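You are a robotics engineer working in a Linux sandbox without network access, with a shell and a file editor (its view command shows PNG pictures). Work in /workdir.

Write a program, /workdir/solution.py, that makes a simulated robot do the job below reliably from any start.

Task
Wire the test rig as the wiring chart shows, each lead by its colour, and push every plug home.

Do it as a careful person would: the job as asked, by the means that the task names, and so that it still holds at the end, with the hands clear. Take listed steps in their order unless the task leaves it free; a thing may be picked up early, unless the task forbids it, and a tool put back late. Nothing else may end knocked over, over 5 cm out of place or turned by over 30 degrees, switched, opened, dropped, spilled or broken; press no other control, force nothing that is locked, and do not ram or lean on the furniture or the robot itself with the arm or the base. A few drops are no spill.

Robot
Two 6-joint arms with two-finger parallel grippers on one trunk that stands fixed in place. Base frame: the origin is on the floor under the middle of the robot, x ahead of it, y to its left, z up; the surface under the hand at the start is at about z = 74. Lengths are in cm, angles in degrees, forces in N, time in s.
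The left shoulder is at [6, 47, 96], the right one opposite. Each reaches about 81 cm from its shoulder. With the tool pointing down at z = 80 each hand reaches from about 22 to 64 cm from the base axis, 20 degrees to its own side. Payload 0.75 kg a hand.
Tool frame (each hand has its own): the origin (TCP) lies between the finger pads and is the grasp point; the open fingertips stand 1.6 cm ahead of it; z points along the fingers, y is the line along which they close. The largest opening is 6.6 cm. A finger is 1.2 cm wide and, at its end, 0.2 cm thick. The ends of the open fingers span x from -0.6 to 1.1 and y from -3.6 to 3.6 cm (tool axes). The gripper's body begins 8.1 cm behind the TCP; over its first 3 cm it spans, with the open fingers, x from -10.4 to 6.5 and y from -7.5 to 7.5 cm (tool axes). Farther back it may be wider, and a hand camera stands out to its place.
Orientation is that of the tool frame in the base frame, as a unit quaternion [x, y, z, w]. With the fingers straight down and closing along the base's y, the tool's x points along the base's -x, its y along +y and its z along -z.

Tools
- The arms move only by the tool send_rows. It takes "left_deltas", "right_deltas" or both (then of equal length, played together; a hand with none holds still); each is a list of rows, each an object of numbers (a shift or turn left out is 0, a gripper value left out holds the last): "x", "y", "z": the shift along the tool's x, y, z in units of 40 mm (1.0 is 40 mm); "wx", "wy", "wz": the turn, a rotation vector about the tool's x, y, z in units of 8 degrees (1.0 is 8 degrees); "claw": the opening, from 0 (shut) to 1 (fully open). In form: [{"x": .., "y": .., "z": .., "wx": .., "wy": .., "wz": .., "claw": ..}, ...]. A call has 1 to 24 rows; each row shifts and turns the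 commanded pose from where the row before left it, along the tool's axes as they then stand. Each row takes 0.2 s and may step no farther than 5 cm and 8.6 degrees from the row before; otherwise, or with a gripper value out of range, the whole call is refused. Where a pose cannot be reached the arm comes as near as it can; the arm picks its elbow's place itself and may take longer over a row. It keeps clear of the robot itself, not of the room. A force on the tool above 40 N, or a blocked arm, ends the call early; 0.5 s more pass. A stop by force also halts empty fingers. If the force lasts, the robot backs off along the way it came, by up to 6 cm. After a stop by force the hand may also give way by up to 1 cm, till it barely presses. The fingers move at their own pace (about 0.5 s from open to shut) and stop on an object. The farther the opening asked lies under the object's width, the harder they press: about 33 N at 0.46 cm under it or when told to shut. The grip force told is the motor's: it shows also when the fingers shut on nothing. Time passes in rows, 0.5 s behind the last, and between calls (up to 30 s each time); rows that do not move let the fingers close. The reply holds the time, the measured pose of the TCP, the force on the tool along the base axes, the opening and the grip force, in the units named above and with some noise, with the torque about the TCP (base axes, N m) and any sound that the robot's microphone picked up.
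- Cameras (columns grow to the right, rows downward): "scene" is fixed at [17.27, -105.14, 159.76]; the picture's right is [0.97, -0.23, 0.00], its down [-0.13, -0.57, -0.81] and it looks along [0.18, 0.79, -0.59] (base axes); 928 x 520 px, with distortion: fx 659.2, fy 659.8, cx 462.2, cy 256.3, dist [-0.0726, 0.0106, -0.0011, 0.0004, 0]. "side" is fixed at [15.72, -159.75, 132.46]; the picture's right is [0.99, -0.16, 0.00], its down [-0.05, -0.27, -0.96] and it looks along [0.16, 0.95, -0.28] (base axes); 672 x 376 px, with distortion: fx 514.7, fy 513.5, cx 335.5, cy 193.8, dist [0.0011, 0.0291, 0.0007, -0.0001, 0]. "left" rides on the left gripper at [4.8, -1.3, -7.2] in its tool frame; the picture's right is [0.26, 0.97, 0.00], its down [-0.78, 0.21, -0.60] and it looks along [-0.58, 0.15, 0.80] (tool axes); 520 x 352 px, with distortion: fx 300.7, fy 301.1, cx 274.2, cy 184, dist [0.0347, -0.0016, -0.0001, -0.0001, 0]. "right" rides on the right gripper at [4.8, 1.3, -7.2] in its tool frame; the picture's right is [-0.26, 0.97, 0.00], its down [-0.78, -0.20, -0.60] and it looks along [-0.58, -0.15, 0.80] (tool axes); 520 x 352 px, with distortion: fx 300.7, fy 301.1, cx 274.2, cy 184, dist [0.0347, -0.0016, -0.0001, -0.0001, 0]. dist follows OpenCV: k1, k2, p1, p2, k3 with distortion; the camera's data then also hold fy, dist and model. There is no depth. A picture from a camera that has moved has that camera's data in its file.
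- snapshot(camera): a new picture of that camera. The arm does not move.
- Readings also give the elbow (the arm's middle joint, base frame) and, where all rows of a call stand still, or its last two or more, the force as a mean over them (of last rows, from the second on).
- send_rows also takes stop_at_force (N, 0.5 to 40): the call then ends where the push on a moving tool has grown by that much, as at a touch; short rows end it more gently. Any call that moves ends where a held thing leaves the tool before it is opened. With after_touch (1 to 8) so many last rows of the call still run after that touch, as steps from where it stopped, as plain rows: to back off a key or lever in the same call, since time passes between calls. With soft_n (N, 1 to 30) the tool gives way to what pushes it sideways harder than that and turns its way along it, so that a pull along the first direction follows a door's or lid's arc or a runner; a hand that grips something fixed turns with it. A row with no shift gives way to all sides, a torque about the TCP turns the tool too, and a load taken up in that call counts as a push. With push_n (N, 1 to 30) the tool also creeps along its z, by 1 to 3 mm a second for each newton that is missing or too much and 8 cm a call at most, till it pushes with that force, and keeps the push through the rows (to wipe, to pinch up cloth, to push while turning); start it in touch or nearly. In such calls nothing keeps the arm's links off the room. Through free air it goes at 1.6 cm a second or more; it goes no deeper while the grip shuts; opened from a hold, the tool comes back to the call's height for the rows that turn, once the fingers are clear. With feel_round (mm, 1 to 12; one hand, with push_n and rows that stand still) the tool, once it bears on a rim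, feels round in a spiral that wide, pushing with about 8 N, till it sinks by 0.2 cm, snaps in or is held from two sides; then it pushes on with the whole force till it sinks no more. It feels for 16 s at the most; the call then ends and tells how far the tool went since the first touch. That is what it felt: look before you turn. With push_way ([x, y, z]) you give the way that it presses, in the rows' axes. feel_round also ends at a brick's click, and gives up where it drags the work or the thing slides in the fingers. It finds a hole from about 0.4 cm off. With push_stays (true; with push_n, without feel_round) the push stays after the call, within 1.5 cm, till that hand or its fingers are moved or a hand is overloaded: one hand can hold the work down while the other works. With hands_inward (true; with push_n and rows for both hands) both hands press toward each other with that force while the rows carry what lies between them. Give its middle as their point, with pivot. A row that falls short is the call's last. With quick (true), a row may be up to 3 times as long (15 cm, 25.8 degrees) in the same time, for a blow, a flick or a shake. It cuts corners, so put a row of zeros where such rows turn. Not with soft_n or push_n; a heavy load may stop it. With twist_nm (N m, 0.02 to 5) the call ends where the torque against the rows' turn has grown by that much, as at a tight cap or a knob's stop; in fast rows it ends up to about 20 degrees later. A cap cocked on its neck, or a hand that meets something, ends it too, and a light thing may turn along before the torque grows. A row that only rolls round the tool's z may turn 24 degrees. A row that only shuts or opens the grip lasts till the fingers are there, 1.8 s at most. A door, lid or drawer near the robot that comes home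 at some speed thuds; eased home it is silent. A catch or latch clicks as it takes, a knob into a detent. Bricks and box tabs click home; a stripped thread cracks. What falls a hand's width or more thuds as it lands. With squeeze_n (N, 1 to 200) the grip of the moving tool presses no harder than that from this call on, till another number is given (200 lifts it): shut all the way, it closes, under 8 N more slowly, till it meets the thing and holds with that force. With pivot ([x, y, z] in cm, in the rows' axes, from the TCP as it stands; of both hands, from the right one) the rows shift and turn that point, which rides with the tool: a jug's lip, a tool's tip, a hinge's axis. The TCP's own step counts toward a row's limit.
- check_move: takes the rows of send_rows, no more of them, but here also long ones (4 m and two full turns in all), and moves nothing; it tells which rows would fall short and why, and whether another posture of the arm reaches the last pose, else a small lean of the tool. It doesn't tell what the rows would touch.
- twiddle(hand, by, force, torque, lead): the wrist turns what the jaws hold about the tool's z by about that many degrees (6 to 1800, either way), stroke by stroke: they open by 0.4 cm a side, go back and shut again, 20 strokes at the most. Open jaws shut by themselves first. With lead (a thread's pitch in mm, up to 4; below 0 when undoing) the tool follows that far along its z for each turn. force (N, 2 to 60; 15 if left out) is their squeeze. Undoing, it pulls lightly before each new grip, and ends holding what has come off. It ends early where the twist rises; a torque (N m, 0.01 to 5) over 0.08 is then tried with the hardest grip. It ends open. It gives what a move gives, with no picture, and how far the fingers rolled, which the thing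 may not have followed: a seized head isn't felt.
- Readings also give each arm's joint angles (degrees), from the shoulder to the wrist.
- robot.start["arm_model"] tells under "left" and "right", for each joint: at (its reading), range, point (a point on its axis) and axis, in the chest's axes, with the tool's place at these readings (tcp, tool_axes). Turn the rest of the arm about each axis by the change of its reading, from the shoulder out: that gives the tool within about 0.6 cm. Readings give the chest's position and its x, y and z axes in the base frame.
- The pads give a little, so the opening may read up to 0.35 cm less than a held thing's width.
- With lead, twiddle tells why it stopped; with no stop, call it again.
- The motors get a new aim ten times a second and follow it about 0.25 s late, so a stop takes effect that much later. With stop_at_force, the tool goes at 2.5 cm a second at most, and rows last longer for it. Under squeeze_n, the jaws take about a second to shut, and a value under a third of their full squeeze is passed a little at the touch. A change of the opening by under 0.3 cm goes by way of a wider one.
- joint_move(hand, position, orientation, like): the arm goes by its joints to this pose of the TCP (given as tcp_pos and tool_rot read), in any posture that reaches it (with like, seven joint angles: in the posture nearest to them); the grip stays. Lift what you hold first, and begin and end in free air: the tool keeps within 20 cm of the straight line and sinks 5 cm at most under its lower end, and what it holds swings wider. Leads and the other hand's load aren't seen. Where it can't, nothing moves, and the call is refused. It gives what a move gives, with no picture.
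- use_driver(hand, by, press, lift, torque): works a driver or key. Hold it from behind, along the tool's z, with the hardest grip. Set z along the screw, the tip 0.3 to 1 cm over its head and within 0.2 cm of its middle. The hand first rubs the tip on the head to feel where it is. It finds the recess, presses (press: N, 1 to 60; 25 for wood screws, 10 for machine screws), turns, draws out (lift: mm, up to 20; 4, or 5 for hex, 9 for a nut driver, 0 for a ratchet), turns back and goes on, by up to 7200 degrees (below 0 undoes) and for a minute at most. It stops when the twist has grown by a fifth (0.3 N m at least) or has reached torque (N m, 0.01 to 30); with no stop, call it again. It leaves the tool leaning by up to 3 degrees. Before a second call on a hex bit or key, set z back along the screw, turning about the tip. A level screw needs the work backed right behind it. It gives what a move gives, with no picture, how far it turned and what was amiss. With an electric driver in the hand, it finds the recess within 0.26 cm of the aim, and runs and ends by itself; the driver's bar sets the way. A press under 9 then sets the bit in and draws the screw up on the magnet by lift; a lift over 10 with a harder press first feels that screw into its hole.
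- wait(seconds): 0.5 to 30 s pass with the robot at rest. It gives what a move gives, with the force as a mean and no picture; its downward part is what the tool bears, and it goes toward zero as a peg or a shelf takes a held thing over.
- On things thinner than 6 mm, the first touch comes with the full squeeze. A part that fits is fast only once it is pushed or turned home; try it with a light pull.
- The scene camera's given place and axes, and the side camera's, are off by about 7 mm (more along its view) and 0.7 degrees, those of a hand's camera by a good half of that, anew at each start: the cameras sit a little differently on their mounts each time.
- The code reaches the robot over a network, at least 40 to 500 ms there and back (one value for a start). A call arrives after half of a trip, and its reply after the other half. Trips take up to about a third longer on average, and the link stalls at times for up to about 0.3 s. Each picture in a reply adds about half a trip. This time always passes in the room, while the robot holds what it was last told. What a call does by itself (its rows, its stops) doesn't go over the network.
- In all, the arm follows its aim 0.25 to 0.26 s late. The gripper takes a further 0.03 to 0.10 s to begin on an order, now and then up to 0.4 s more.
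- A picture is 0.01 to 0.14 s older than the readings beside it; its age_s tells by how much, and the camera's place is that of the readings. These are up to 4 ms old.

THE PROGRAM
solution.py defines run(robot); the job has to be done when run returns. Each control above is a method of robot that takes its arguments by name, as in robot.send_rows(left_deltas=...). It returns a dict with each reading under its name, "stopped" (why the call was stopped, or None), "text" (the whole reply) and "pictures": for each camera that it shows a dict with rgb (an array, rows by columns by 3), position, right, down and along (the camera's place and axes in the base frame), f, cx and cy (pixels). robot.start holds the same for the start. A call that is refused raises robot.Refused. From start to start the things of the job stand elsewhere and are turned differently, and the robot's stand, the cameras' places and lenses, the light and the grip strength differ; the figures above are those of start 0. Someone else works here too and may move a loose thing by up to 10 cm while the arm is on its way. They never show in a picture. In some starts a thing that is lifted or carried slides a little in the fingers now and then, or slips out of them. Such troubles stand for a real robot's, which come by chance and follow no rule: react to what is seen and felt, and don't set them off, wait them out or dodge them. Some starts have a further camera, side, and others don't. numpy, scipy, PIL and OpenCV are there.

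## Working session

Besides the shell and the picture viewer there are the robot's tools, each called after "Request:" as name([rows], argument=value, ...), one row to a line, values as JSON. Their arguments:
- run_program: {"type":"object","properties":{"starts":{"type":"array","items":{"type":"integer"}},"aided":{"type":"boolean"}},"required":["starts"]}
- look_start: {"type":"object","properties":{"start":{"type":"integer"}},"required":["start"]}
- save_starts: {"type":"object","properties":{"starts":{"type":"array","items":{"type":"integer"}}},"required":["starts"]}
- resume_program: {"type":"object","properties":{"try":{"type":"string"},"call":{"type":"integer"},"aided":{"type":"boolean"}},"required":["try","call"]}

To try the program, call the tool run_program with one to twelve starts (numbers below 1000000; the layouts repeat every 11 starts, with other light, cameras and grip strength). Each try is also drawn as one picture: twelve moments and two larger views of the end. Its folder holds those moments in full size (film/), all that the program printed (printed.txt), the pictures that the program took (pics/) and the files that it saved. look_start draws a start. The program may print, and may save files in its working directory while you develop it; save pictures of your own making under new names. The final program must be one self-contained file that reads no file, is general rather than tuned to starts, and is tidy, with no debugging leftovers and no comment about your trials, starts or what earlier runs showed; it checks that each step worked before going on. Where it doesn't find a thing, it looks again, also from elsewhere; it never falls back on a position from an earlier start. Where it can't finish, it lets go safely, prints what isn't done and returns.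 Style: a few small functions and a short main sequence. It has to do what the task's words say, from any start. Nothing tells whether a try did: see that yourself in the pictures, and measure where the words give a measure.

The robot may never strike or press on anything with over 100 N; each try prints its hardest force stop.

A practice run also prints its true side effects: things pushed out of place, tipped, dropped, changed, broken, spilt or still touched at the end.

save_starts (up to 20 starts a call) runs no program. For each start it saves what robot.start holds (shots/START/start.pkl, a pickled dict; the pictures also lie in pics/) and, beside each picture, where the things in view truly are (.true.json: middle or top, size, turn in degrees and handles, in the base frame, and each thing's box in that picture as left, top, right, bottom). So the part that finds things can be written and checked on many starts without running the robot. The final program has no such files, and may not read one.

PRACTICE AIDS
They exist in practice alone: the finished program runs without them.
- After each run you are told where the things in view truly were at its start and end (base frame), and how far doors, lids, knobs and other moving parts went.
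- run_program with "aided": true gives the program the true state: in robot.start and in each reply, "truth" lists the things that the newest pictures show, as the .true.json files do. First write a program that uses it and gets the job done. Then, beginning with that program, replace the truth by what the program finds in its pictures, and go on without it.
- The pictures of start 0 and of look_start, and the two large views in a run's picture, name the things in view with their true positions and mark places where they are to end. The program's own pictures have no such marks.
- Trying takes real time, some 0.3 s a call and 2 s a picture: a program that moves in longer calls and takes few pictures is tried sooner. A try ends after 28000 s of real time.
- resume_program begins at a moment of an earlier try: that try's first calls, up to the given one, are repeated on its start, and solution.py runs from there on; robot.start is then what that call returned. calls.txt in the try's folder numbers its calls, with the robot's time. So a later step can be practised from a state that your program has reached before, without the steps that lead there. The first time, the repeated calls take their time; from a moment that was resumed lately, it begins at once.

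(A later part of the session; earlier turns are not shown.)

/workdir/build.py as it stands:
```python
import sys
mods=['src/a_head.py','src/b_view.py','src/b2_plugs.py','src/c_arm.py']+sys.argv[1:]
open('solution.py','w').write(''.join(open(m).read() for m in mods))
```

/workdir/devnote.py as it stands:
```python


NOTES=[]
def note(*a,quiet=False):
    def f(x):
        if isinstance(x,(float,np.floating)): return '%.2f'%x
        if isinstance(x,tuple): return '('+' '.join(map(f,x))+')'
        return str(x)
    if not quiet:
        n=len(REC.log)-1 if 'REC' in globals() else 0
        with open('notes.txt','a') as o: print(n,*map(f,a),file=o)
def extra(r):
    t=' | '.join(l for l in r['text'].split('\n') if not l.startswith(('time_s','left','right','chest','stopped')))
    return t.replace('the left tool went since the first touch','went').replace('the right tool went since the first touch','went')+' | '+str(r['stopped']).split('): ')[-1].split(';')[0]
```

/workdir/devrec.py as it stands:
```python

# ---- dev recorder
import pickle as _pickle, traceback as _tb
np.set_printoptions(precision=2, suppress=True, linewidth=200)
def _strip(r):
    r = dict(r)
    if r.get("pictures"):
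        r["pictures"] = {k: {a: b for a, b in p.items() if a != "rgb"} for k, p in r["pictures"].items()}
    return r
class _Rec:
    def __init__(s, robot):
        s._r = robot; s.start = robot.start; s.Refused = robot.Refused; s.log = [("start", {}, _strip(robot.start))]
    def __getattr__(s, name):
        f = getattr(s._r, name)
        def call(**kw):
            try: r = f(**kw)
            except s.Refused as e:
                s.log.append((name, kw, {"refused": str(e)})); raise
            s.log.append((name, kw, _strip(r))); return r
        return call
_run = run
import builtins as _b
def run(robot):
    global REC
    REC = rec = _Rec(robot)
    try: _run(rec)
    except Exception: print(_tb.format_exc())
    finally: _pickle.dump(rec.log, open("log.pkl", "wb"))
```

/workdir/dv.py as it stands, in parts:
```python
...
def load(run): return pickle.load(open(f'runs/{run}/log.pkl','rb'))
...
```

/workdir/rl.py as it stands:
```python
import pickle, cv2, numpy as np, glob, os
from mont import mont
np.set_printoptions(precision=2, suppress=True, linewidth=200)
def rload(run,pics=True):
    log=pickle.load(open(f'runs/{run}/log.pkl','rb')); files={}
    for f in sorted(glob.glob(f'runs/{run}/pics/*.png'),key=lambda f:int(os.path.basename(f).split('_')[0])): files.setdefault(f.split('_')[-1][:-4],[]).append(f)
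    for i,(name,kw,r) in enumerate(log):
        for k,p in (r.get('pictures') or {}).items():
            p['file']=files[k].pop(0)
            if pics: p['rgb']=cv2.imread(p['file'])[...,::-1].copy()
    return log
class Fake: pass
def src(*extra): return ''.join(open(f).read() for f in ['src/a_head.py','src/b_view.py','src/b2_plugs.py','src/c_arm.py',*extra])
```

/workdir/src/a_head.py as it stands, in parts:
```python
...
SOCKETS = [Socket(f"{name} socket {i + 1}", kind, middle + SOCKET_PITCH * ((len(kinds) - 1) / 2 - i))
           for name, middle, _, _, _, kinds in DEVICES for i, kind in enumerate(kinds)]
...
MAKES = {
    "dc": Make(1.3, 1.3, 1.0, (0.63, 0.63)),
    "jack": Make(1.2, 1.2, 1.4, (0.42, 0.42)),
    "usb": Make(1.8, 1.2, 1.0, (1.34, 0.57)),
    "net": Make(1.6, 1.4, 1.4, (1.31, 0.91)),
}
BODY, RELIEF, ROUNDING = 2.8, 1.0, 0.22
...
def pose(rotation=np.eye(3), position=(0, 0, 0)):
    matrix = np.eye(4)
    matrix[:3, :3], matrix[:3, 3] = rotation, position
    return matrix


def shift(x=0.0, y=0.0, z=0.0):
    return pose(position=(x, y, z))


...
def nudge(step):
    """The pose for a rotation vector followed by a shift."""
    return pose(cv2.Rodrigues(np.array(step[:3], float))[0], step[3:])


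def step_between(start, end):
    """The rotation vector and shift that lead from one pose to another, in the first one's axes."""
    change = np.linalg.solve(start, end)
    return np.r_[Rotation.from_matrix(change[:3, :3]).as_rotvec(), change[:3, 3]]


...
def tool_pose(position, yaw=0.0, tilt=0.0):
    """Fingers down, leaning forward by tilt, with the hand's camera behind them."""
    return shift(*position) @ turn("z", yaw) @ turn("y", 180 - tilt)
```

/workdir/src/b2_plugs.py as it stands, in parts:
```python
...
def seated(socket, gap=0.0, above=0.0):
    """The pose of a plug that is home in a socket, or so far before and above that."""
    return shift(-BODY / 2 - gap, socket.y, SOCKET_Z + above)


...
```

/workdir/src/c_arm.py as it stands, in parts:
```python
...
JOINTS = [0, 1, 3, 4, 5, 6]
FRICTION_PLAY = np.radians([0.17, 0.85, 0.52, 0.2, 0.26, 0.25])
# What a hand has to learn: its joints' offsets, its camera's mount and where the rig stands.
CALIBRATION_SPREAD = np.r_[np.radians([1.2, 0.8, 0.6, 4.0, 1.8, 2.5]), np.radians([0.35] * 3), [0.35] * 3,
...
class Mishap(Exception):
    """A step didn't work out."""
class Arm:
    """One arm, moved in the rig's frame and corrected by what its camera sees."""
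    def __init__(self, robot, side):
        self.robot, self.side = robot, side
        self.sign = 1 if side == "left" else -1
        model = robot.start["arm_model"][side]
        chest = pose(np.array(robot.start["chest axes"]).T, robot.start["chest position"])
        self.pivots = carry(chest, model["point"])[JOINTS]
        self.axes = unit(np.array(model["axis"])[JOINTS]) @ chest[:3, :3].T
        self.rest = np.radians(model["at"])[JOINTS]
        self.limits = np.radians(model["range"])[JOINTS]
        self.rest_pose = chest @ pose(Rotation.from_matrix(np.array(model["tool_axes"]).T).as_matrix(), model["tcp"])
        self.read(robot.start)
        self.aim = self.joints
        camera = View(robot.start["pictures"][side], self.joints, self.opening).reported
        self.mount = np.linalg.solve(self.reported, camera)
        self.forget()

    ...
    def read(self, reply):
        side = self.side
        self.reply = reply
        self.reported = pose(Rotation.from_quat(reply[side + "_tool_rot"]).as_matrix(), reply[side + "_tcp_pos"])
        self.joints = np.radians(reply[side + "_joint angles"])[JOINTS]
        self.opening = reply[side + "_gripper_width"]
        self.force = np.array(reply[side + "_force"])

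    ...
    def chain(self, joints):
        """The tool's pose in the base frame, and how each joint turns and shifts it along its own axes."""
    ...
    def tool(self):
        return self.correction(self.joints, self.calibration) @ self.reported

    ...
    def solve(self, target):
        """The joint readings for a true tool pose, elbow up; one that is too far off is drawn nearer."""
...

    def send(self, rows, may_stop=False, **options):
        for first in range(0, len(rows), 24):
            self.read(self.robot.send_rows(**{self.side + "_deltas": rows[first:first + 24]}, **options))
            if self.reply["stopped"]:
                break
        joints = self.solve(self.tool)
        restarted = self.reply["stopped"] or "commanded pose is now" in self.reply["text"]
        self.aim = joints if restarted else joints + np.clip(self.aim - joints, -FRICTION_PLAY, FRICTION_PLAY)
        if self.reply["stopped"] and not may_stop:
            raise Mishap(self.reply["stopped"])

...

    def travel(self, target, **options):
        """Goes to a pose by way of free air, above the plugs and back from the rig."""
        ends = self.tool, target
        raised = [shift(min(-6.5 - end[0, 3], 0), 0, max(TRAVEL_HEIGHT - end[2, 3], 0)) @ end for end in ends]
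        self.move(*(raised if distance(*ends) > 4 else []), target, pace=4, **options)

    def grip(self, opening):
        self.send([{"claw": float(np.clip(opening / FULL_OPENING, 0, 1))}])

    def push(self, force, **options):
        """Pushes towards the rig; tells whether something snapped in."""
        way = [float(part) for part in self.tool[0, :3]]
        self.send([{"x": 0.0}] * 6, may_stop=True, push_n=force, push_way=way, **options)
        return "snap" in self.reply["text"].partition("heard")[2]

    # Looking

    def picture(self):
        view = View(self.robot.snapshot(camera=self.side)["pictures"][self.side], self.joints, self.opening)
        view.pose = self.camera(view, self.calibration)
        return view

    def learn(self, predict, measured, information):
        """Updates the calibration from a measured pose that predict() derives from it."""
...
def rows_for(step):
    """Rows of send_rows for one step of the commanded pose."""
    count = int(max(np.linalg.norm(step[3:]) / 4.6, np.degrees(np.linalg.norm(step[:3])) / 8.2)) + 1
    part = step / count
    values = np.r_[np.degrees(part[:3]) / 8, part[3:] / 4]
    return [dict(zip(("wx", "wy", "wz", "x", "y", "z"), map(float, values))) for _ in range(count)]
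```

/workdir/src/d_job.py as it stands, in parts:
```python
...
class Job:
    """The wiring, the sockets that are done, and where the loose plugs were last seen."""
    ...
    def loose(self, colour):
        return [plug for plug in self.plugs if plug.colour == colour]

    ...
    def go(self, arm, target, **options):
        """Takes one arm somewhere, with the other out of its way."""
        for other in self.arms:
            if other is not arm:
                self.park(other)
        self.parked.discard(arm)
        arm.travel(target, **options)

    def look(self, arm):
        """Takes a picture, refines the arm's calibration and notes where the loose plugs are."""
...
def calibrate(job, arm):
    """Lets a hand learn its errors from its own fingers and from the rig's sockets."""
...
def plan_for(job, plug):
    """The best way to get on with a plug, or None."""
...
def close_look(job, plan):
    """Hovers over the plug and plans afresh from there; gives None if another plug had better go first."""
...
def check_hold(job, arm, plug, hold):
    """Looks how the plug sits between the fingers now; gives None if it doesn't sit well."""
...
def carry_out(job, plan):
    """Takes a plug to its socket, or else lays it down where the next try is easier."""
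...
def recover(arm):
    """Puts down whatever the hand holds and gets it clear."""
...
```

```bash
cd /workdir; cat runs/012_start0/notes.txt | cut -c1-170
```

```text
10 free 2.20
13 raw (0.25 0 0) 17.00 [-5.81  2.56  5.22] [-6.9  8.3  2.2] [-0.21 -0.18 -0.12] [ 51.6  51.   65.7 -27.7  46.7  66.9] 
14 raw (0.25 0 0) 17.80 [-5.7   2.49  5.26] [-6.2  8.6  1.1] [-0.16 -0.13 -0.1 ] [ 51.6  51.2  65.1 -27.5  46.9  66.7] 
15 raw (0.25 0 0) 18.70 [-5.38  2.53  5.3 ] [-7.6  8.9  1.7] [-0.19 -0.16 -0.11] [ 51.3  51.5  64.4 -27.3  47.2  66.2] 
16 raw (0.25 0 0) 19.50 [-5.1   2.53  5.2 ] [-6.8  8.4  1.9] [-0.13 -0.13 -0.11] [ 51.1  52.   63.7 -27.1  47.3  65.7] 
17 raw (0.25 0 0) 20.40 [-4.84  2.48  5.19] [-7.7  8.9  2.1] [-0.16 -0.14 -0.11] [ 50.9  52.4  62.8 -26.9  47.7  65.2] 
18 raw (0 0 0) 21.40 [-4.82  2.48  5.19] [-6.8  8.2  2.1] [-0.14 -0.11 -0.11] [ 50.9  52.4  62.7 -26.9  47.7  65.2] 
19 raw (0 0 0) 22.40 [-4.82  2.47  5.19] [-6.1  8.   2.2] [-0.15 -0.12 -0.1 ] [ 50.9  52.5  62.7 -26.9  47.7  65.2] 
20 raw (0 0 0) 23.50 [-4.81  2.47  5.19] [-6.6  7.4  1.2] [-0.09 -0.15 -0.09] [ 50.9  52.5  62.7 -26.9  47.7  65.2] 
21 raw (0 0 0) 24.50 [-4.81  2.47  5.19] [-5.5  6.7  2.4] [-0.12 -0.05 -0.08] [ 50.9  52.5  62.6 -26.9  47.7  65.2] 
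22 raw (0.25 0 0) 25.40 [-4.64  2.51  5.22] [-6.7 10.   2.7] [-0.16 -0.12 -0.08] [ 50.7  52.7  62.3 -26.7  47.8  64.9] 
23 raw (0.25 0 0) 26.20 [-4.34  2.48  5.24] [-8.4  9.6  2. ] [-0.14 -0.12 -0.04] [ 50.5  53.   61.5 -26.5  48.   64.4] 
24 raw (0.25 0 0) 27.00 [-4.14  2.49  5.17] [-7.7  9.8  2.7] [-0.16 -0.16 -0.13] [ 50.3  53.4  60.8 -26.2  48.3  64. ] 
25 raw (0 0 0.30) 27.90 [-4.16  2.53  5.16] [-3.6  3.7 -0.1] [-0.18 -0.14 -0.11] [ 50.3  53.4  60.7 -26.1  48.5  63.8] 
26 raw (0 0 0.30) 28.70 [-4.18  2.64  5.16] [-4.4  4.9  0.4] [-0.17 -0.15 -0.09] [ 50.2  53.4  60.7 -26.   48.9  63.6] 
27 raw (0 0 0.30) 29.60 [-4.19  2.68  5.16] [ 0.  -1.  -1.4] [-0.15 -0.13 -0.11] [ 50.2  53.4  60.7 -25.9  49.   63.4] 
28 raw (0 0 0.30) 30.40 [-4.28  2.74  5.18] [ 0.5 -0.2 -2.7] [-0.12 -0.09 -0.04] [ 50.2  53.4  60.6 -25.8  49.4  63.2] 
29 raw (0 0 0.30) 31.30 [-4.31  2.78  5.19] [ 3.  -3.1 -4.3] [-0.18 -0.18 -0.14] [ 50.2  53.4  60.6 -25.7  49.6  63.1] 
30 raw (0 0 0.30) 32.10 [-4.36  2.89  5.23] [ 0.8  0.  -5.1] [-0.12 -0.15 -0.11] [ 50.2  53.3  60.5 -25.5  50.   62.8] 
31 raw (0 0 0.30) 32.90 [-4.38  2.94  5.28] [ 1.9 -1.6 -4.7] [-0.15 -0.12 -0.14] [ 50.2  53.3  60.5 -25.4  50.3  62.6] 
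32 raw (0 0 0.30) 33.80 [-4.37  2.94  5.58] [ 0.7 -2.1 -4.1] [-0.17 -0.15 -0.11] [ 50.2  53.   60.5 -25.3  50.7  62.5] 
33 raw (0 0 -0.30) 34.60 [-4.36  2.93  5.62] [ 1.4 -2.3 -3.5] [0.1  0.04 0.02] [ 50.2  53.   60.4 -25.3  50.7  62.5] 
34 raw (0 0 -0.30) 35.50 [-4.33  2.9   5.67] [ 1.  -1.9 -3.1] [0.2  0.11 0.13] [ 50.2  52.9  60.4 -25.3  50.6  62.5] 
35 raw (0 0 -0.30) 36.30 [-4.28  2.81  5.7 ] [-2.6  2.2  0. ] [0.14 0.18 0.13] [ 50.2  52.9  60.4 -25.4  50.3  62.6] 
36 raw (0 0 -0.30) 37.10 [-4.24  2.73  5.74] [-4.   3.4  0.2] [0.15 0.19 0.11] [ 50.2  52.9  60.4 -25.5  50.   62.8] 
37 raw (0 0 -0.30) 38.00 [-4.13  2.61  5.77] [ 0.  -0.6  0.1] [0.16 0.14 0.12] [ 50.2  52.9  60.3 -25.6  49.6  63. ] 
38 raw (0 0 -0.30) 38.80 [-4.07  2.53  5.79] [-2.1  2.2  2.8] [0.12 0.15 0.15] [ 50.2  53.   60.3 -25.7  49.3  63.1] 
39 raw (0 0 -0.30) 39.70 [-4.06  2.47  5.73] [-1.4  1.9  2.3] [0.17 0.21 0.12] [ 50.2  53.1  60.3 -25.8  49.1  63.4] 
40 raw (0 0 -0.30) 40.50 [-4.06  2.47  5.4 ] [-2.4  3.3  2.8] [0.15 0.15 0.12] [ 50.2  53.4  60.3 -25.9  48.8  63.5] 
40 free 33.00
43 raw (0.25 0 0) 45.50 [-5.43 32.88  6.13] [-6.8  2.7  2.1] [-0.05 -0.21 -0.03] [ 17.8  24.5 112.7 -12.3  21.6  29. ] 
44 raw (0.25 0 0) 46.40 [-5.23 32.81  6.15] [-5.9  2.2  2.4] [-0.09 -0.19 -0.04] [ 17.8  24.7 112.2 -12.   21.9  28.6] 
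45 raw (0.25 0 0) 47.20 [-5.05 32.77  6.17] [-5.6  1.7  1.1] [-0.07 -0.25 -0.05] [ 17.7  25.  111.6 -11.7  22.2  28.2] 
46 raw (0.25 0 0) 48.00 [-4.7  32.68  6.19] [-6.3  1.7  1.4] [-0.07 -0.26 -0.05] [ 17.7  25.4 110.8 -11.5  22.6  27.9] 
47 raw (0.25 0 0) 48.90 [-4.49 32.74  6.13] [-7.   1.8  0.8] [-0.02 -0.18 -0.07] [ 17.5  25.7 110.3 -11.2  22.8  27.5] 
48 raw (0 0 0) 49.90 [-4.48 32.74  6.12] [-6.   1.4  1.9] [-0.03 -0.17 -0.02] [ 17.5  25.8 110.3 -11.2  22.8  27.5] 
49 raw (0 0 0) 51.00 [-4.46 32.73  6.12] [-5.8  1.8  1.7] [-0.03 -0.13 -0.07] [ 17.5  25.8 110.2 -11.2  22.8  27.5] 
50 raw (0 0 0) 52.00 [-4.44 32.73  6.12] [-5.6  1.1  1.4] [-0.03 -0.13 -0.03] [ 17.5  25.8 110.2 -11.2  22.8  27.5] 
51 raw (0 0 0) 53.00 [-4.45 32.72  6.13] [-4.9  1.9  1.7] [-0.03 -0.11 -0.04] [ 17.5  25.8 110.2 -11.2  22.8  27.5] 
52 raw (0.25 0 0) 53.90 [-4.25 32.65  6.1 ] [-5.9  2.1  0.9] [-0.08 -0.21 -0.09] [ 17.5  26.1 109.7 -11.   23.   27.3] 
53 raw (0.25 0 0) 54.70 [-4.01 32.69  6.08] [-6.7  1.3  0.9] [-0.08 -0.24 -0.08] [ 17.4  26.4 109.2 -10.8  23.1  27. ] 
54 raw (0.25 0 0) 55.60 [-3.75 32.71  6.08] [-6.   2.1  2.1] [-0.08 -0.22 -0.09] [ 17.2  26.7 108.6 -10.6  23.3  26.7] 
55 raw (0 0 0.30) 56.40 [-3.8  32.74  6.11] [-5.5  1.5 -0.4] [-0.1  -0.21 -0.03] [ 17.2  26.7 108.5 -10.4  23.9  26.5] 
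56 raw (0 0 0.30) 57.20 [-3.96 32.82  6.07] [-2.4  1.2 -3. ] [-0.07 -0.21 -0.07] [ 17.2  26.7 108.4 -10.2  24.5  26.1] 
57 raw (0 0 0.30) 58.10 [-4.04 32.87  6.06] [-1.1  0.7 -4.4] [-0.04 -0.2  -0.07] [ 17.2  26.7 108.4 -10.2  24.8  26.1] 
58 raw (0 0 0.30) 58.90 [-4.14 32.9   6.1 ] [-1.  -1.3 -5.4] [-0.04 -0.19 -0.04] [ 17.2  26.6 108.3 -10.   25.3  26. ] 
59 raw (0 0 0.30) 59.80 [-4.13 32.9   6.4 ] [ 0.2  0.4 -5.9] [-0.06 -0.24 -0.02] [ 17.2  26.2 108.2  -9.8  25.8  25.7] 
60 raw (0 0 0.30) 60.60 [-4.15 32.93  6.68] [-0.3 -0.1 -5.4] [-0.04 -0.24 -0.05] [ 17.2  25.8 108.2  -9.6  26.2  25.6] 
61 raw (0 0 0.30) 61.50 [-4.11 32.93  6.99] [-0.5 -0.8 -6. ] [-0.07 -0.19 -0.04] [ 17.2  25.4 108.1  -9.4  26.6  25.4] 
62 raw (0 0 0.30) 62.30 [-4.06 32.93  7.27] [ 0.9  0.8 -5.5] [-0.04 -0.24 -0.05] [ 17.2  25.1 107.9  -9.3  27.   25.3] 
63 raw (0 0 -0.30) 63.10 [-4.02 32.9   7.4 ] [-0.2  0.6 -2.2] [0.02 0.15 0.06] [ 17.2  25.  107.9  -9.3  27.1  25.3] 
64 raw (0 0 -0.30) 64.00 [-3.9  32.83  7.45] [-0.6  0.8  0.1] [0.05 0.24 0.03] [ 17.2  25.  107.9  -9.3  26.7  25.3] 
65 raw (0 0 -0.30) 64.80 [-3.72 32.78  7.49] [-1.2  1.3  1.2] [0.09 0.25 0.06] [ 17.2  25.  107.9  -9.6  26.2  25.5] 
66 raw (0 0 -0.30) 65.70 [-3.58 32.74  7.52] [-0.5 -0.2  3. ] [0.03 0.23 0.06] [ 17.2  25.  107.9  -9.7  25.8  25.6] 
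67 raw (0 0 -0.30) 66.50 [-3.56 32.69  7.18] [-2.   0.   3.2] [0.07 0.23 0.01] [ 17.2  25.5 107.9  -9.8  25.2  25.7] 
68 raw (0 0 -0.30) 67.40 [-3.56 32.69  6.94] [-1.9  0.9  2.4] [0.05 0.27 0.11] [ 17.2  25.8 107.9 -10.   24.9  25.8] 
69 raw (0 0 -0.30) 68.20 [-3.52 32.7   6.71] [-0.5  0.   2.8] [0.07 0.2  0.03] [ 17.2  26.1 107.9 -10.1  24.6  25.9] 
70 raw (0 0 -0.30) 69.00 [-3.46 32.68  6.48] [1.1 0.5 3.6] [0.06 0.2  0.09] [ 17.2  26.5 107.9 -10.5  24.1  26.5] 
70 press
73 raw (0.40 0 0.10) 73.60 [-2.05  2.19  5.59] [-1.5  3.5 -1.5] [ 0.05 -0.04  0.03] [ 53.2  54.2  68.  -59.5  41.5  92.7] 
74 raw (0.40 0 0.10) 74.50 [-1.57  2.18  6.  ] [-3.8  3.8 -0.5] [ 0.01 -0.03  0.01] [ 52.7  54.1  67.2 -58.9  41.5  91.7] 
75 raw (0.40 0 0.10) 75.40 [-1.2   1.99  6.47] [-5.4  6.8  1.1] [-0.07  0.04 -0.13] [ 52.5  54.1  66.2 -58.2  41.5  90.7] 
76 raw (0.40 0 0.10) 76.20 [-1.19  2.    6.48] [-11.5  14.4   2.2] [-0.07  0.04 -0.15] [ 52.4  54.1  65.9 -57.2  41.6  89.8] 
77 raw (0.40 0 0.10) 77.10 [-1.15  1.99  6.48] [-21.   19.5   5.8] [-0.02  0.06 -0.06] [ 52.4  54.4  65.1 -56.2  42.2  88.8] 
78 raw (0.40 0 0.10) 77.90 [-1.13  1.99  6.47] [-27.   24.4   8.1] [ 0.07 -0.01  0.04] [ 52.4  54.6  64.5 -55.4  42.8  88. ] 
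79 raw (0.40 0 0.10) 78.80 [-1.16  1.63  6.55] [-15.2  13.4   5.9] [-0.15  0.1  -0.01] [ 52.8  55.3  63.2 -55.3  43.7  87.5] stopped in row 1 (left hand): the force on th
80 raw (0.40 0 0.10) 79.70 [-1.19  1.8   6.33] [-4.4  3.4  0. ] [ 0.19 -0.04  0.13] [ 52.6  55.3  63.3 -54.4  43.5  86.5] 
81 raw (-0.40 0 -0.10) 80.50 [-1.2   1.89  6.18] [ 5.5 -7.4 -2.8] [0.12 0.06 0.19] [ 52.6  55.3  63.6 -54.9  43.4  87.2] 
82 raw (-0.40 0 -0.10) 81.40 [-1.49  2.34  5.45] [ 7.3 -9.4 -4.6] [0.14 0.05 0.17] [ 52.6  55.3  64.9 -55.6  43.2  88.5] 
83 raw (-0.40 0 -0.10) 82.20 [-1.95  2.32  5.04] [  7.6 -11.7  -4.9] [0.13 0.06 0.17] [ 53.   55.3  65.7 -56.1  43.2  89.4] 
84 raw (-0.40 0 -0.10) 83.10 [-2.3   2.38  5.04] [ 7.7 -9.5 -5.9] [0.15 0.05 0.2 ] [ 53.3  54.9  66.8 -56.7  43.   90.4] 
85 raw (-0.40 0 -0.10) 83.90 [-2.68  2.32  4.95] [ 7.4 -9.8 -4.7] [0.14 0.03 0.23] [ 53.6  54.6  67.6 -57.1  43.   91.2] 
86 raw (-0.40 0 -0.10) 84.70 [-3.06  2.29  4.81] [  7.3 -10.3  -4.8] [0.14 0.01 0.18] [ 54.   54.4  68.4 -57.7  42.9  92.3] 
87 raw (-0.40 0 -0.10) 85.60 [-3.45  2.25  4.77] [ 7.4 -9.9 -5.8] [0.16 0.04 0.19] [ 54.4  54.1  69.2 -58.2  42.9  93.1] 
88 raw (-0.40 0 -0.10) 86.40 [-3.81  2.31  4.7 ] [ 7.3 -9.9 -5. ] [0.09 0.04 0.21] [ 54.6  53.7  70.2 -58.8  42.8  94.2] 
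91 raw (0 0 -0.60) 92.80 [-3.64 50.94  1.81] [-12.7  -1.5  13.4] [-0.05  0.35 -0.08] [ -9.6  32.3 108.7  11.7  20.6 -19.4] 
92 raw (0 0 -0.60) 93.70 [-3.61 50.95  1.75] [-20.7  -2.3  27.1] [-0.06  0.68 -0.07] [ -9.7  32.4 108.7  12.1  20.4 -19.9] 
93 raw (0 0 -0.60) 94.70 [-3.63 50.97  1.82] [-3.1 -0.2  7.4] [-0.06  0.12  0.04] [ -9.7  32.3 108.6  12.1  20.7 -19.8] stopped in row 1 (left hand): the force on the too
94 raw (0 0 -0.60) 95.50 [-3.56 50.95  1.83] [-6.8 -0.9 12.5] [-0.04  0.45 -0.04] [ -9.7  32.3 108.7  12.4  20.3 -20. ] 
95 raw (0 0 -0.60) 96.50 [-3.54 50.96  1.78] [-16.1  -1.7  25.7] [-0.08  0.78 -0.05] [ -9.8  32.4 108.7  12.7  20.1 -20.4] 
96 raw (0 0 -0.60) 97.60 [-3.56 50.97  1.85] [-4.2 -1.   7.2] [-0.01  0.14 -0.03] [ -9.8  32.3 108.7  12.9  20.2 -20.5] stopped in row 1 (left hand): the force on the too
97 raw (0.40 0 0) 98.40 [-3.24 51.03  1.97] [-5.9 -1.7  2.7] [ 0.05 -0.16  0.03] [ -9.8  32.4 108.3  12.5  20.3 -20.2] 
98 raw (0.40 0 0) 99.30 [-2.78 51.13  1.99] [-6.5 -0.3  2.3] [ 0.06 -0.2   0.04] [ -9.8  32.8 107.1  12.2  20.8 -19.8] 
99 raw (0.40 0 0) 100.10 [-2.4  51.17  1.99] [-7.5 -0.3  1.8] [ 0.03 -0.2   0.06] [ -9.7  33.3 106.1  11.7  21.4 -19.2] 
100 raw (-0.40 0.30 0) 101.00 [-2.46 51.1   1.95] [3.8 0.7 0.8] [ 0.    0.17 -0.06] [ -9.8  33.4 106.2  12.1  21.4 -19.8] 
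101 raw (-0.40 0.30 0) 101.80 [-2.59 51.24  1.83] [7.9 0.3 1.4] [-0.05  0.21 -0.05] [-10.1  33.3 106.7  13.1  20.7 -21.3] 
102 raw (-0.40 0.30 0) 102.70 [-2.92 51.35  1.86] [ 9.8  0.8 -0.7] [-0.04  0.07 -0.04] [-10.3  32.9 107.5  13.8  20.3 -22.4] 
103 raw (0 0 0.80) 103.50 [-3.48 51.63  1.87] [ 7.   1.2 -4.8] [ 0.08 -0.2   0.02] [-10.8  32.5 108.1  13.3  21.1 -22.1] 
104 raw (0 0 0.80) 104.30 [-3.53 51.7   2.6 ] [ 5.8  1.1 -5.4] [ 0.07 -0.19  0.08] [-10.8  31.4 108.1  12.7  22.2 -21.5] 
105 raw (0 0 0.80) 105.20 [-3.59 51.76  3.34] [ 5.3  0.8 -5. ] [ 0.05 -0.23  0.05] [-10.9  30.3 108.2  12.2  23.3 -20.9] 
106 raw (0 0 0.80) 106.00 [-3.64 51.79  4.18] [ 5.9  1.2 -5.6] [ 0.06 -0.22  0.05] [-10.9  29.1 108.2  11.6  24.5 -20.2] 
107 raw (0 0 0.80) 106.90 [-3.7  51.81  4.95] [ 5.1  0.3 -5.4] [ 0.06 -0.2   0.05] [-10.9  28.  108.2  11.1  25.6 -19.6] 
108 raw (0 0 0.80) 107.70 [-3.76 51.85  5.73] [ 3.8  1.5 -4.8] [ 0.05 -0.24  0.03] [-10.9  26.8 108.2  10.6  26.8 -19.2] 
```

```bash
cd /workdir && cat > t_k2.py <<'E'
import sys
from rl import *
exec(src('devnote.py'))
log=rload(sys.argv[1],False); rb=Fake(); rb.start=log[0][2]
side=sys.argv[2]
rb.start['pictures'][side]['rgb']=np.zeros((9,9,3)); A=Arm(rb,side)
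f=lambda v:' '.join('%5.2f'%x for x in v)
for a,b in [map(int,s.split('-')) for s in sys.argv[3:]]:
    A.read(log[a][2]); q0=A.joints; T=A.chain(q0)[0]; qc=q0.copy()
    def tau(r):
        A.read(r); t,J=A.chain(A.joints); R=t[:3,:3]
        return J.T@np.r_[R.T@np.array(r[side+'_torque']),R.T@A.force/100]
    t0=tau(log[a][2])
    for i in range(a+1,b+1):
        name,kw,r=log[i]
        if name!='send_rows': continue
        for row in kw[side+'_deltas']:
            g=lambda k:row.get(k,0)
            T=T@nudge(np.r_[np.radians([g('wx'),g('wy'),g('wz')])*8,np.array([g('x'),g('y'),g('z')])*4])
        for _ in range(6):
            t,J=A.chain(qc); qc=qc+np.linalg.solve(J,step_between(t,T))
        tt=tau(r)
        print(i,'dq',f(np.degrees(A.joints-q0)),'| dlag',f(np.degrees(qc-A.joints)),'| dtau',f(tt-t0))
    print()
E
python t_k2.py 012_start0 left 75-78 91-92 93-95 54-62 24-32 80-88; python - <<'E'
import pickle
s=pickle.load(open('/workdir/runs/012_start0/log.pkl','rb'))[0][2]
print(s['arm_model']['left'])
E
```

```text
76 dq -0.10  0.00 -0.30  1.00  0.10 -0.90 | dlag -0.24  0.37 -0.69 -0.40 -0.02 -0.12 | dtau -0.94  0.85  2.40  0.43  1.48 -0.01
77 dq -0.10  0.30 -1.10  2.00  0.70 -1.90 | dlag -0.57  0.45 -0.90 -0.79 -0.52 -0.16 | dtau  0.66  0.20  3.97  0.97  2.60  0.01
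78 dq -0.10  0.50 -1.70  2.80  1.30 -2.70 | dlag -0.90  0.65 -1.35 -0.96 -1.00 -0.42 | dtau  0.82 -0.03  5.30  1.23  3.76  0.01

92 dq -0.10  0.10  0.00  0.40 -0.20 -0.50 | dlag  0.10  0.78 -0.05  0.07 -0.62  0.00 | dtau -0.16 -4.42  0.24 -0.03  0.94  0.02

94 dq  0.00  0.00  0.10  0.30 -0.40 -0.20 | dlag  0.00  0.88 -0.15  0.18 -0.41 -0.31 | dtau  0.17 -1.30  0.61 -0.10  0.69 -0.08
95 dq -0.10  0.10  0.10  0.60 -0.60 -0.60 | dlag  0.10  1.67 -0.22  0.40 -1.02 -0.46 | dtau -0.06 -5.25  1.50 -0.16  1.89 -0.07

55 dq  0.00  0.00 -0.10  0.20  0.60 -0.20 | dlag -0.00 -0.40  0.04 -0.01 -0.15 -0.01 | dtau  0.15  1.08  0.46  0.11  0.05  0.06
56 dq  0.00  0.00 -0.20  0.40  1.20 -0.60 | dlag -0.00 -0.80  0.09 -0.02 -0.30  0.19 | dtau -0.06  1.84 -0.01  0.01 -0.30  0.01
57 dq  0.00  0.00 -0.20  0.40  1.50 -0.60 | dlag -0.00 -1.20  0.03  0.15 -0.15 -0.01 | dtau  0.00  2.29 -0.16 -0.00 -0.45  0.00
58 dq  0.00 -0.10 -0.30  0.60  2.00 -0.70 | dlag -0.00 -1.50  0.08  0.12 -0.20 -0.09 | dtau  0.87  2.66 -0.14  0.18 -0.56  0.03
59 dq  0.00 -0.50 -0.40  0.80  2.50 -1.00 | dlag -0.00 -1.50  0.12  0.09 -0.25  0.02 | dtau -0.07  2.74 -0.30  0.03 -0.64  0.06
60 dq  0.00 -0.90 -0.40  1.00  2.90 -1.10 | dlag -0.00 -1.50  0.06  0.05 -0.20 -0.05 | dtau  0.25  2.56 -0.30  0.05 -0.62  0.02
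61 dq  0.00 -1.30 -0.50  1.20  3.30 -1.30 | dlag -0.00 -1.49  0.09  0.00 -0.15 -0.02 | dtau  0.58  2.88 -0.08  0.16 -0.57  0.04
62 dq  0.00 -1.60 -0.70  1.30  3.70 -1.40 | dlag -0.00 -1.58  0.21  0.05 -0.09 -0.09 | dtau -0.31  2.48 -0.59 -0.07 -0.74  0.02

25 dq  0.00  0.00 -0.10  0.10  0.20 -0.20 | dlag -0.00 -0.30  0.08  0.03  0.09  0.01 | dtau  0.92  0.49 -1.24  0.10 -1.26  0.03
26 dq -0.10  0.00 -0.10  0.20  0.60 -0.40 | dlag  0.10 -0.60  0.05  0.05 -0.02  0.02 | dtau  0.70  0.43 -0.98  0.09 -0.99  0.04
27 dq -0.10  0.00 -0.10  0.30  0.70 -0.60 | dlag  0.10 -0.90  0.03  0.08  0.18  0.03 | dtau  1.45  0.33 -2.54  0.05 -2.28  0.01
28 dq -0.10  0.00 -0.20  0.40  1.10 -0.80 | dlag  0.10 -1.20  0.10  0.10  0.07  0.04 | dtau  0.81  1.22 -1.97  0.05 -2.05  0.06
29 dq -0.10  0.00 -0.20  0.50  1.30 -0.90 | dlag  0.10 -1.50  0.07  0.12  0.16 -0.04 | dtau  1.13  1.45 -2.68 -0.03 -2.81 -0.00
30 dq -0.10 -0.10 -0.30  0.70  1.70 -1.20 | dlag  0.10 -1.69  0.14  0.04  0.06  0.07 | dtau  0.67  2.64 -1.21  0.07 -1.98 -0.00
31 dq -0.10 -0.10 -0.30  0.80  2.00 -1.40 | dlag  0.10 -1.99  0.11  0.05  0.05  0.09 | dtau  0.94  2.06 -1.93  0.05 -2.40 -0.01
32 dq -0.10 -0.40 -0.30  0.90  2.40 -1.50 | dlag  0.10 -1.99  0.08  0.07 -0.05  0.01 | dtau  1.64  1.73 -2.05  0.20 -2.44  0.02

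81 dq  0.00  0.00  0.30 -0.50 -0.10  0.70 | dlag  0.34 -0.39  0.71 -0.06 -0.02  0.29 | dtau  0.75 -0.59 -3.15 -0.48 -2.17  0.09
82 dq  0.00  0.00  1.60 -1.20 -0.30  2.00 | dlag  0.67 -0.76  0.41  0.09  0.06 -0.02 | dtau  0.94  0.02 -3.37 -0.52 -2.58  0.06
83 dq  0.40  0.00  2.40 -1.70 -0.30  2.90 | dlag  0.61 -1.12  0.58  0.05 -0.04  0.06 | dtau  1.84 -0.20 -3.93 -0.54 -3.04  0.07
84 dq  0.70 -0.40  3.50 -2.30 -0.50  3.90 | dlag  0.66 -1.07  0.43  0.11  0.08  0.03 | dtau  0.71  0.69 -3.13 -0.47 -2.56  0.08
85 dq  1.00 -0.70  4.30 -2.70 -0.50  4.70 | dlag  0.70 -1.10  0.55 -0.01  0.00  0.19 | dtau  0.92 -0.11 -3.61 -0.57 -2.60  0.11
86 dq  1.40 -0.90  5.10 -3.30 -0.60  5.80 | dlag  0.65 -1.23  0.65  0.08  0.04  0.04 | dtau  1.19 -0.15 -3.74 -0.61 -2.73  0.07
87 dq  1.80 -1.20  5.90 -3.80 -0.60  6.60 | dlag  0.61 -1.24  0.73  0.08 -0.01  0.18 | dtau  0.91  0.52 -3.32 -0.52 -2.63  0.06
88 dq  2.00 -1.60  6.90 -4.40 -0.70  7.70 | dlag  0.76 -1.14  0.59  0.20  0.05  0.01 | dtau  0.91 -0.04 -3.67 -0.56 -2.65  0.13

{'at': [43.15, 17.42, 0.0, 80.84, 0.06, 82.66, 42.9], 'range': [[-175.0, 175.0], [-104.0, 70.0], [0.0, 0.0], [2.0, 178.0], [-175.0, 175.0], [-105.0, 126.0], [-175.0, 175.0]], 'point': [[6.0, 47.0, -4.8], [6.0, 47.0, 0.0], [6.0, 47.0, 0.0], [16.7, 36.97, 26.84], [31.13, 23.43, 23.97], [38.35, 16.67, 22.54], [38.23, 16.77, 12.06]], 'axis': [[0.0, 0.0, -1.0], [0.684, 0.7295, 0.0], [0.0, 0.0, 0.0], [0.684, 0.7295, 0.0], [-0.722, 0.6769, 0.1435], [0.6839, 0.7296, -0.001], [0.0123, -0.0102, 0.9999]], 'slides': [False, False, False, False, False, False, False], 'tcp': [38.12, 16.87, 2.57], 'tool_axes': [[-0.9999, 0.0034, 0.0115], [0.0035, 0.9999, 0.0101], [-0.0115, 0.0102, -0.9999]]}
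```

```bash
cd /workdir && python - <<'E'
import re
s=open('src/c_arm.py').read()
s=s.replace('''FRICTION_PLAY = np.radians([0.17, 0.85, 0.52, 0.2, 0.26, 0.25])
''','''# How far a joint's command leads it when it moves, and how far each N cm of load bends it.
FRICTION_PLAY = np.radians([0.22, 0.8, 0.5, 0.1, 0.15, 0.1])
SOFTNESS = np.radians(0.01) / np.array([2.0, 5.0, 4.0, 1.5, 3.0, 1.0])
''')
s=s.replace("        self.aim = self.joints\n","        self.lead, self.wanted = np.zeros(6), self.joints\n")
a=s.index("    def send(self"); b=s.index("    def travel(self")
s=s[:a]+'''    def send(self, rows):
        for first in range(0, len(rows), 24):
            self.read(self.robot.send_rows(**{self.side + "_deltas": rows[first:first + 24]}))
            if self.reply["stopped"]:
                self.lead, self.wanted = np.zeros(6), self.joints
                raise Mishap(self.reply["stopped"])

    def move(self, *targets, pace=3.0, claw=None, touching=False, push=0):
        """Goes straight through true tool poses, taking up each joint's friction as it reverses.

        A tool that is touching something goes on from where it was told to be. A push towards
        the rig, in N, is built up at the last pose and eased off again.
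        """
        path, start = [], self.tool
        for target in targets:
            step = step_between(start, target)
            count = int(max(np.linalg.norm(step[3:]) / pace, np.degrees(np.linalg.norm(step[:3])) / 6.5)) + 1
            path += [start @ nudge(step * (i + 1) / count) for i in range(count)]
            start = target
        joints = self.wanted if touching else self.solve(self.tool)
        aims = [joints + self.lead]
        for point in path:
            self.wanted = self.solve(point)
            change = self.wanted - joints
            self.lead = np.where(abs(change) > np.radians(0.06), np.sign(change) * FRICTION_PLAY, self.lead)
            if len(aims) == 1 and abs(joints + self.lead - aims[0]).max() > np.radians(0.3):
                aims.append(joints + self.lead)
            joints = self.wanted
            aims.append(joints + self.lead)
        if push:
            strain = SOFTNESS * (self.chain(joints + self.calibration[:6])[1][3:].T @ (push * start[0, :3]))
            aims += [aims[-1] + part * strain for part in (0.4, 0.7, 1, 1, 1, 0.5, 0)]
        commands = [self.chain(aim)[0] for aim in aims]
        rows = [row for pair in zip(commands, commands[1:]) for row in rows_for(step_between(*pair))]
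        if claw is not None:
            rows[0]["claw"] = claw
        self.send(rows)

'''+s[b:]
a=s.index("    def push(self"); b=s.index("    # Looking")
s=s[:a]+'''    def heard(self, sound):
        return sound in self.reply["text"].partition("heard")[2]

'''+s[b:]
open('src/c_arm.py','w').write(s)
E
cat > x7.py <<'E'

WIRING=dict(zip(SOCKETS,'orange red orange blue white red blue white purple green purple green yellow yellow'.split()))
def err(arm,socket,hold,gap,dy=0,dz=0):
    nose=shift(BODY/2+MAKES[socket.kind].nose)
    return (arm.tool@hold@nose)[:3,3]-(shift(0,dy,dz)@seated(socket,gap)@nose)[:3,3]
def plug_in(job, plan, hold):
    arm, socket, nose = plan.arm, plan.socket, MAKES[plan.socket.kind].nose
    side=np.sign(47*arm.sign-4-socket.y)
    def at(gap,dy=0,dz=0): return shift(0,dy,dz)@seated(socket,gap)@np.linalg.inv(hold)
    arm.travel(seated(socket, nose + 3.0, 2.5) @ np.linalg.inv(hold))
    hold = check_hold(job, arm, plan.plug, hold)
    if hold is None: return False
    offs=[(0,0),(0,0.15),(0,-0.15),(0.15,0),(-0.15,0),(0,0.3),(0,-0.3),(0.3,0),(-0.3,0),(0,0)]
    for k,(dy,dz) in enumerate(offs):
        es=[]
        if k==len(offs)-1:
            arm.move(seated(socket, nose + 3.0, 2.5) @ np.linalg.inv(hold)); hold = check_hold(job, arm, plan.plug, hold)
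        for gap,oy,oz in ((1.6,0.3,0.5),(1.0,0.15,0.25),(0.55,0.05,0.08),(0.2,0,0)):
            arm.move(at(nose+gap,dy+oy*side,dz+oz),pace=1.0); es.append(err(arm,socket,hold,nose+gap,dy+oy*side,dz+oz))
        f0=arm.force
        arm.move(at(nose-0.4,dy,dz),pace=0.3)
        note('try',(dy,dz),*es,'| in',err(arm,socket,hold,nose-0.4),arm.force-f0)
        if k<len(offs)-1: arm.move(at(nose+2.4,dy,dz),pace=0.8,touching=True)
    for gap in np.arange(nose-0.6,-0.01,-0.2):
        arm.move(at(gap),touching=True); note('step',gap,err(arm,socket,hold,gap),arm.force-f0,arm.heard('snap'))
        if arm.heard('snap'): return True
    for f in (4,8,12,16,20):
        arm.move(at(0),touching=True,push=f); note('push',f,err(arm,socket,hold,0),arm.force-f0,arm.heard('snap'))
        if arm.heard('snap'): return True
    arm.move(at(nose+2),touching=True)
    return False
def raw(A,d,n=1):
    v=A.reported[:3,:3].T@np.array(d,float)/4
    A.read(A.robot.send_rows(**{A.side+'_deltas':[dict(x=float(v[0]),y=float(v[1]),z=float(v[2]))]*n}))
    note('raw',d,A.tool[:3,3],A.force,A.reply['stopped'] or '')
def run(robot):
    job=Job(robot); A=job.arms[0]
    calibrate(job,A); job.wiring=WIRING
    A.grip(0)
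    A.travel(tool_pose((-4,51,5),0,16)); A.move(tool_pose((-4,51,2),0,16))
    for k in range(2): raw(A,(0,0,-0.6))
    for k in range(5): raw(A,(0,0.4,0))
    for k in range(5): raw(A,(0,-0.4,0))
    raw(A,(0,0,2),2); A.lead[:]=0
    for x,y,colour,si in ((-13,20,'orange',2),(-13,2,'white',7),(-22,22,'blue',6)):
        job.go(A,tool_pose((x,y,16),-10,4),claw=1.0); job.look(A)
        plug=min(job.loose(colour),key=lambda p:abs(p.pose[1,3]-SOCKETS[si].y))
        globals()['socket_for']=lambda job,plug:SOCKETS[si]
        plan=plan_for(job,plug); note('PLAN',colour,plan.arm.side,plan.grip,plan.direct)
        try:
            plan=close_look(job,plan); carry_out(job,plan)
        except Mishap as m:
            note('mishap',m); recover(A)
E
python build.py src/d_job.py x7.py devnote.py devrec.py
```

```text
(no output)
```

Request:
run_program(starts=[0])

```text
start 0: the program ran to its end; ended at 134 s after 112 calls; force stops 1, the hardest at 40 N; side effects: none; picture: runs/013_start0/film.png
truly, at the start (base frame, cm): red lead middle [36.0, 39.3, 74.3]; red plug middle [48.0, 42.7, 74.6], turned -89.0 degrees; red plug middle [48.2, 36.5, 74.6], turned -89.0 degrees; orange lead middle [35.6, 17.8, 74.7]; orange plug middle [47.8, 17.9, 74.6], turned -101.0 degrees; orange plug middle [46.6, 11.8, 74.6], turned -101.0 degrees; blue lead middle [26.2, 18.0, 74.2]; blue plug middle [36.3, 25.8, 74.7], turned -67.0 degrees; blue plug middle [38.7, 20.1, 74.7], turned -67.0 degrees; white lead middle [34.0, -6.0, 74.3]; white plug middle [46.5, -5.1, 74.6], turned -100.0 degrees; white plug middle [45.4, -11.2, 74.6], turned -100.0 degrees; purple lead middle [39.1, 7.8, 74.3]; purple plug middle [51.6, 6.4, 74.6], turned -111.0 degrees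; purple plug middle [49.4, 0.6, 74.6], turned -111.0 degrees; green lead middle [36.4, -37.9, 74.3]
truly, at the end (base frame, cm): red lead middle [36.0, 39.3, 74.3]; red plug middle [48.0, 42.7, 74.6], turned -89.0 degrees; red plug middle [48.2, 36.5, 74.6], turned -89.0 degrees; orange lead middle [39.4, 24.7, 75.2]; orange plug middle [53.7, 30.2, 77.0], turned -89.0 degrees; orange plug middle [46.8, 12.1, 74.6], turned -124.0 degrees; blue lead middle [26.2, 18.0, 74.2]; blue plug middle [36.3, 25.8, 74.7], turned -67.0 degrees; blue plug middle [38.7, 20.1, 74.7], turned -67.0 degrees; white lead middle [34.0, -6.0, 74.3]; white plug middle [46.5, -5.1, 74.6], turned -100.0 degrees; white plug middle [45.4, -11.2, 74.6], turned -100.0 degrees; purple lead middle [39.1, 7.8, 74.3]; purple plug middle [51.6, 6.4, 74.6], turned -111.0 degrees; purple plug middle [49.4, 0.6, 74.6], turned -111.0 degrees; green lead middle [36.4, -37.9, 74.3]
Traceback (most recent call last):
  File "solution.py", line 1298, in run
    try: _run(rec)
         ~~~~^^^^^
  File "solution.py", line 1256, in run
    plan=close_look(job,plan); carry_out(job,plan)
                               ~~~~~~~~~^^^^^^^^^^
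  File "solution.py", line 1136, in carry_out
    hold = pick(job, plan)
  File "solution.py", line 1066, in pick
    arm, plug, width = plan.arm, plan.plug, MAKES[plan.plug.kind].width
                       ^^^^^^^^
AttributeError: 'NoneType' object has no attribute 'arm'
```

```bash
cd /workdir; cat runs/013_start0/notes.txt | cut -c1-190; cat runs/013_start0/printed.txt
```

```text
13 raw (0 0 -0.60) [-3.82 51.2   1.75] [-10.3  -0.6  13.4] 
14 raw (0 0 -0.60) [-3.81 51.25  1.69] [-18.1  -2.2  27.5] 
15 raw (0 0.40 0) [-3.8  51.26  1.7 ] [-20.7  -3.4  27.9] 
16 raw (0 0.40 0) [-3.81 51.28  1.7 ] [-22.6  -6.1  28.2] 
17 raw (0 0.40 0) [-3.78 51.3   1.68] [-25.7  -6.7  28.9] 
18 raw (0 0.40 0) [-3.77 51.31  1.67] [-25.7  -7.3  29.1] 
19 raw (0 0.40 0) [-3.73 51.05  1.79] [-1.4 -1.1  2.4] stopped in row 1 (left hand): the force on the tool passed its limit at 40 N (the readings are from after the stop); the commanded pose
20 raw (0 -0.40 0) [-3.73 51.04  1.79] [-0.1  0.4  1.2] 
21 raw (0 -0.40 0) [-3.72 51.02  1.78] [1.9 1.4 1.3] 
22 raw (0 -0.40 0) [-3.69 51.01  1.76] [2.7 3.3 4. ] 
23 raw (0 -0.40 0) [-3.7  50.98  1.76] [2.3 5.3 3.5] 
24 raw (0 -0.40 0) [-3.71 50.97  1.77] [3.9 5.4 3.8] 
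25 raw (0 0 2) [-3.83 49.59  4.97] [ 5.8  0.6 -3.5] 
27 PLAN orange left (-0.40 16 False) True
29 close ([-7.63 16.34  0.66] -12 0.83) (0.63 (-0.40 16 False) True 0.00)
33 down [-0.08 -0.08 -0.02] [ 1.1 -0.6  2.8]
34 grip 1.20 1.30
36 held 0.89
36 hold [ 0.01 -2.15  0.05] [0.02 0.   0.05] 1.20
41 try (0 0) [-0.09  0.07 -0.13] [-0.03 -0.14  0.03] [ 0.11  0.09 -0.03] [ 0.    0.04 -0.02] | in [-0.38 -0.   -0.03] [-7.6  3.6  4.3]
47 try (0 0.15) [0.12 0.01 0.08] [-0.09  0.02 -0.06] [ 0.1  -0.06  0.07] [ 0.04  0.09 -0.03] | in [-0.24  0.07  0.06] [-3.4 -0.2  5.6]
53 try (0 -0.15) [0.14 0.03 0.01] [-0.08 -0.18  0.05] [ 0.11  0.16 -0.03] [-0.09 -0.1  -0.04] | in [-0.47 -0.05 -0.2 ] [-9.6  1.   5.7]
59 try (0.15 0) [0.19 0.   0.16] [ 0.06  0.04 -0.11] [-0.06 -0.05 -0.01] [-0.18  0.06 -0.06] | in [-0.14  0.08  0.03] [-6.4  0.5  2.2]
65 try (-0.15 0) [0.16 0.08 0.07] [-0.04 -0.19 -0.09] [0.08 0.15 0.01] [-0.07 -0.06  0.01] | in [-0.42 -0.1  -0.12] [-8.7  1.9  4.3]
71 try (0 0.30) [0.14 0.06 0.09] [-0.02  0.03 -0.03] [-0.06 -0.07  0.02] [-0.   -0.06 -0.08] | in [-0.33  0.03  0.12] [-2.8  1.9  0.7]
77 try (0 -0.30) [0.07 0.06 0.08] [-0.01 -0.14  0.04] [ 0.08  0.08 -0.02] [-0.01  0.08 -0.02] | in [-0.49 -0.08 -0.6 ] [-4.4  2.   1.4]
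83 try (0.30 0) [ 0.13 -0.02  0.05] [ 0.02 -0.   -0.03] [0.01 0.02 0.04] [-0.04  0.11 -0.07] | in [-0.48  0.3  -0.25] [-4.5  0.7  4.2]
89 try (-0.30 0) [0.12 0.07 0.  ] [0.03 0.01 0.02] [-0.02 -0.05  0.01] [-0.01 -0.08 -0.03] | in [-0.49 -0.38 -0.22] [-6.2  0.9  1.7]
92 held 0.80
92 hold [ 0.01 -0.95  0.07] [-0.01 -0.01  0.01] 1.19
97 try (0 0) [-0.05 -0.08  0.03] [0.04 0.   0.04] [ 0.   -0.04 -0.05] [ 0.02  0.04 -0.02] | in [-0.42 -0.02 -0.03] [-6.8  2.2  4.3]
98 step 0.40 [-0.59 -0.02 -0.05] [-11.8   3.9   6.7] False
99 step 0.20 [-0.79 -0.02 -0.07] [-14.    3.3   8.2] False
100 step 0.00 [-0.96 -0.04 -0.25] [-15.2   4.3   7.8] False
101 push 4 [-0.92 -0.05 -0.3 ] [-9.9  1.8  8.3] False
102 push 8 [-0.9  -0.03 -0.33] [-10.2   1.3   8.4] False
103 push 12 [-0.24  0.03 -0.23] [ 0.8 -0.9  2.7] True
107 seat SCANNER socket 1 32 0.84 0.99 [-0.15 -0.02  0.  ]
109 PLAN white right (-0.40 26 False) False
112 close ([ -9.94 -12.92   0.61] -10 0.79) (6.96 (0.10 26 False) False 0.09)
Traceback (most recent call last):
  File "solution.py", line 1298, in run
    try: _run(rec)
         ~~~~^^^^^
  File "solution.py", line 1256, in run
    plan=close_look(job,plan); carry_out(job,plan)
                               ~~~~~~~~~^^^^^^^^^^
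  File "solution.py", line 1136, in carry_out
    hold = pick(job, plan)
  File "solution.py", line 1066, in pick
    arm, plug, width = plan.arm, plan.plug, MAKES[plan.plug.kind].width
                       ^^^^^^^^
AttributeError: 'NoneType' object has no attribute 'arm'
```

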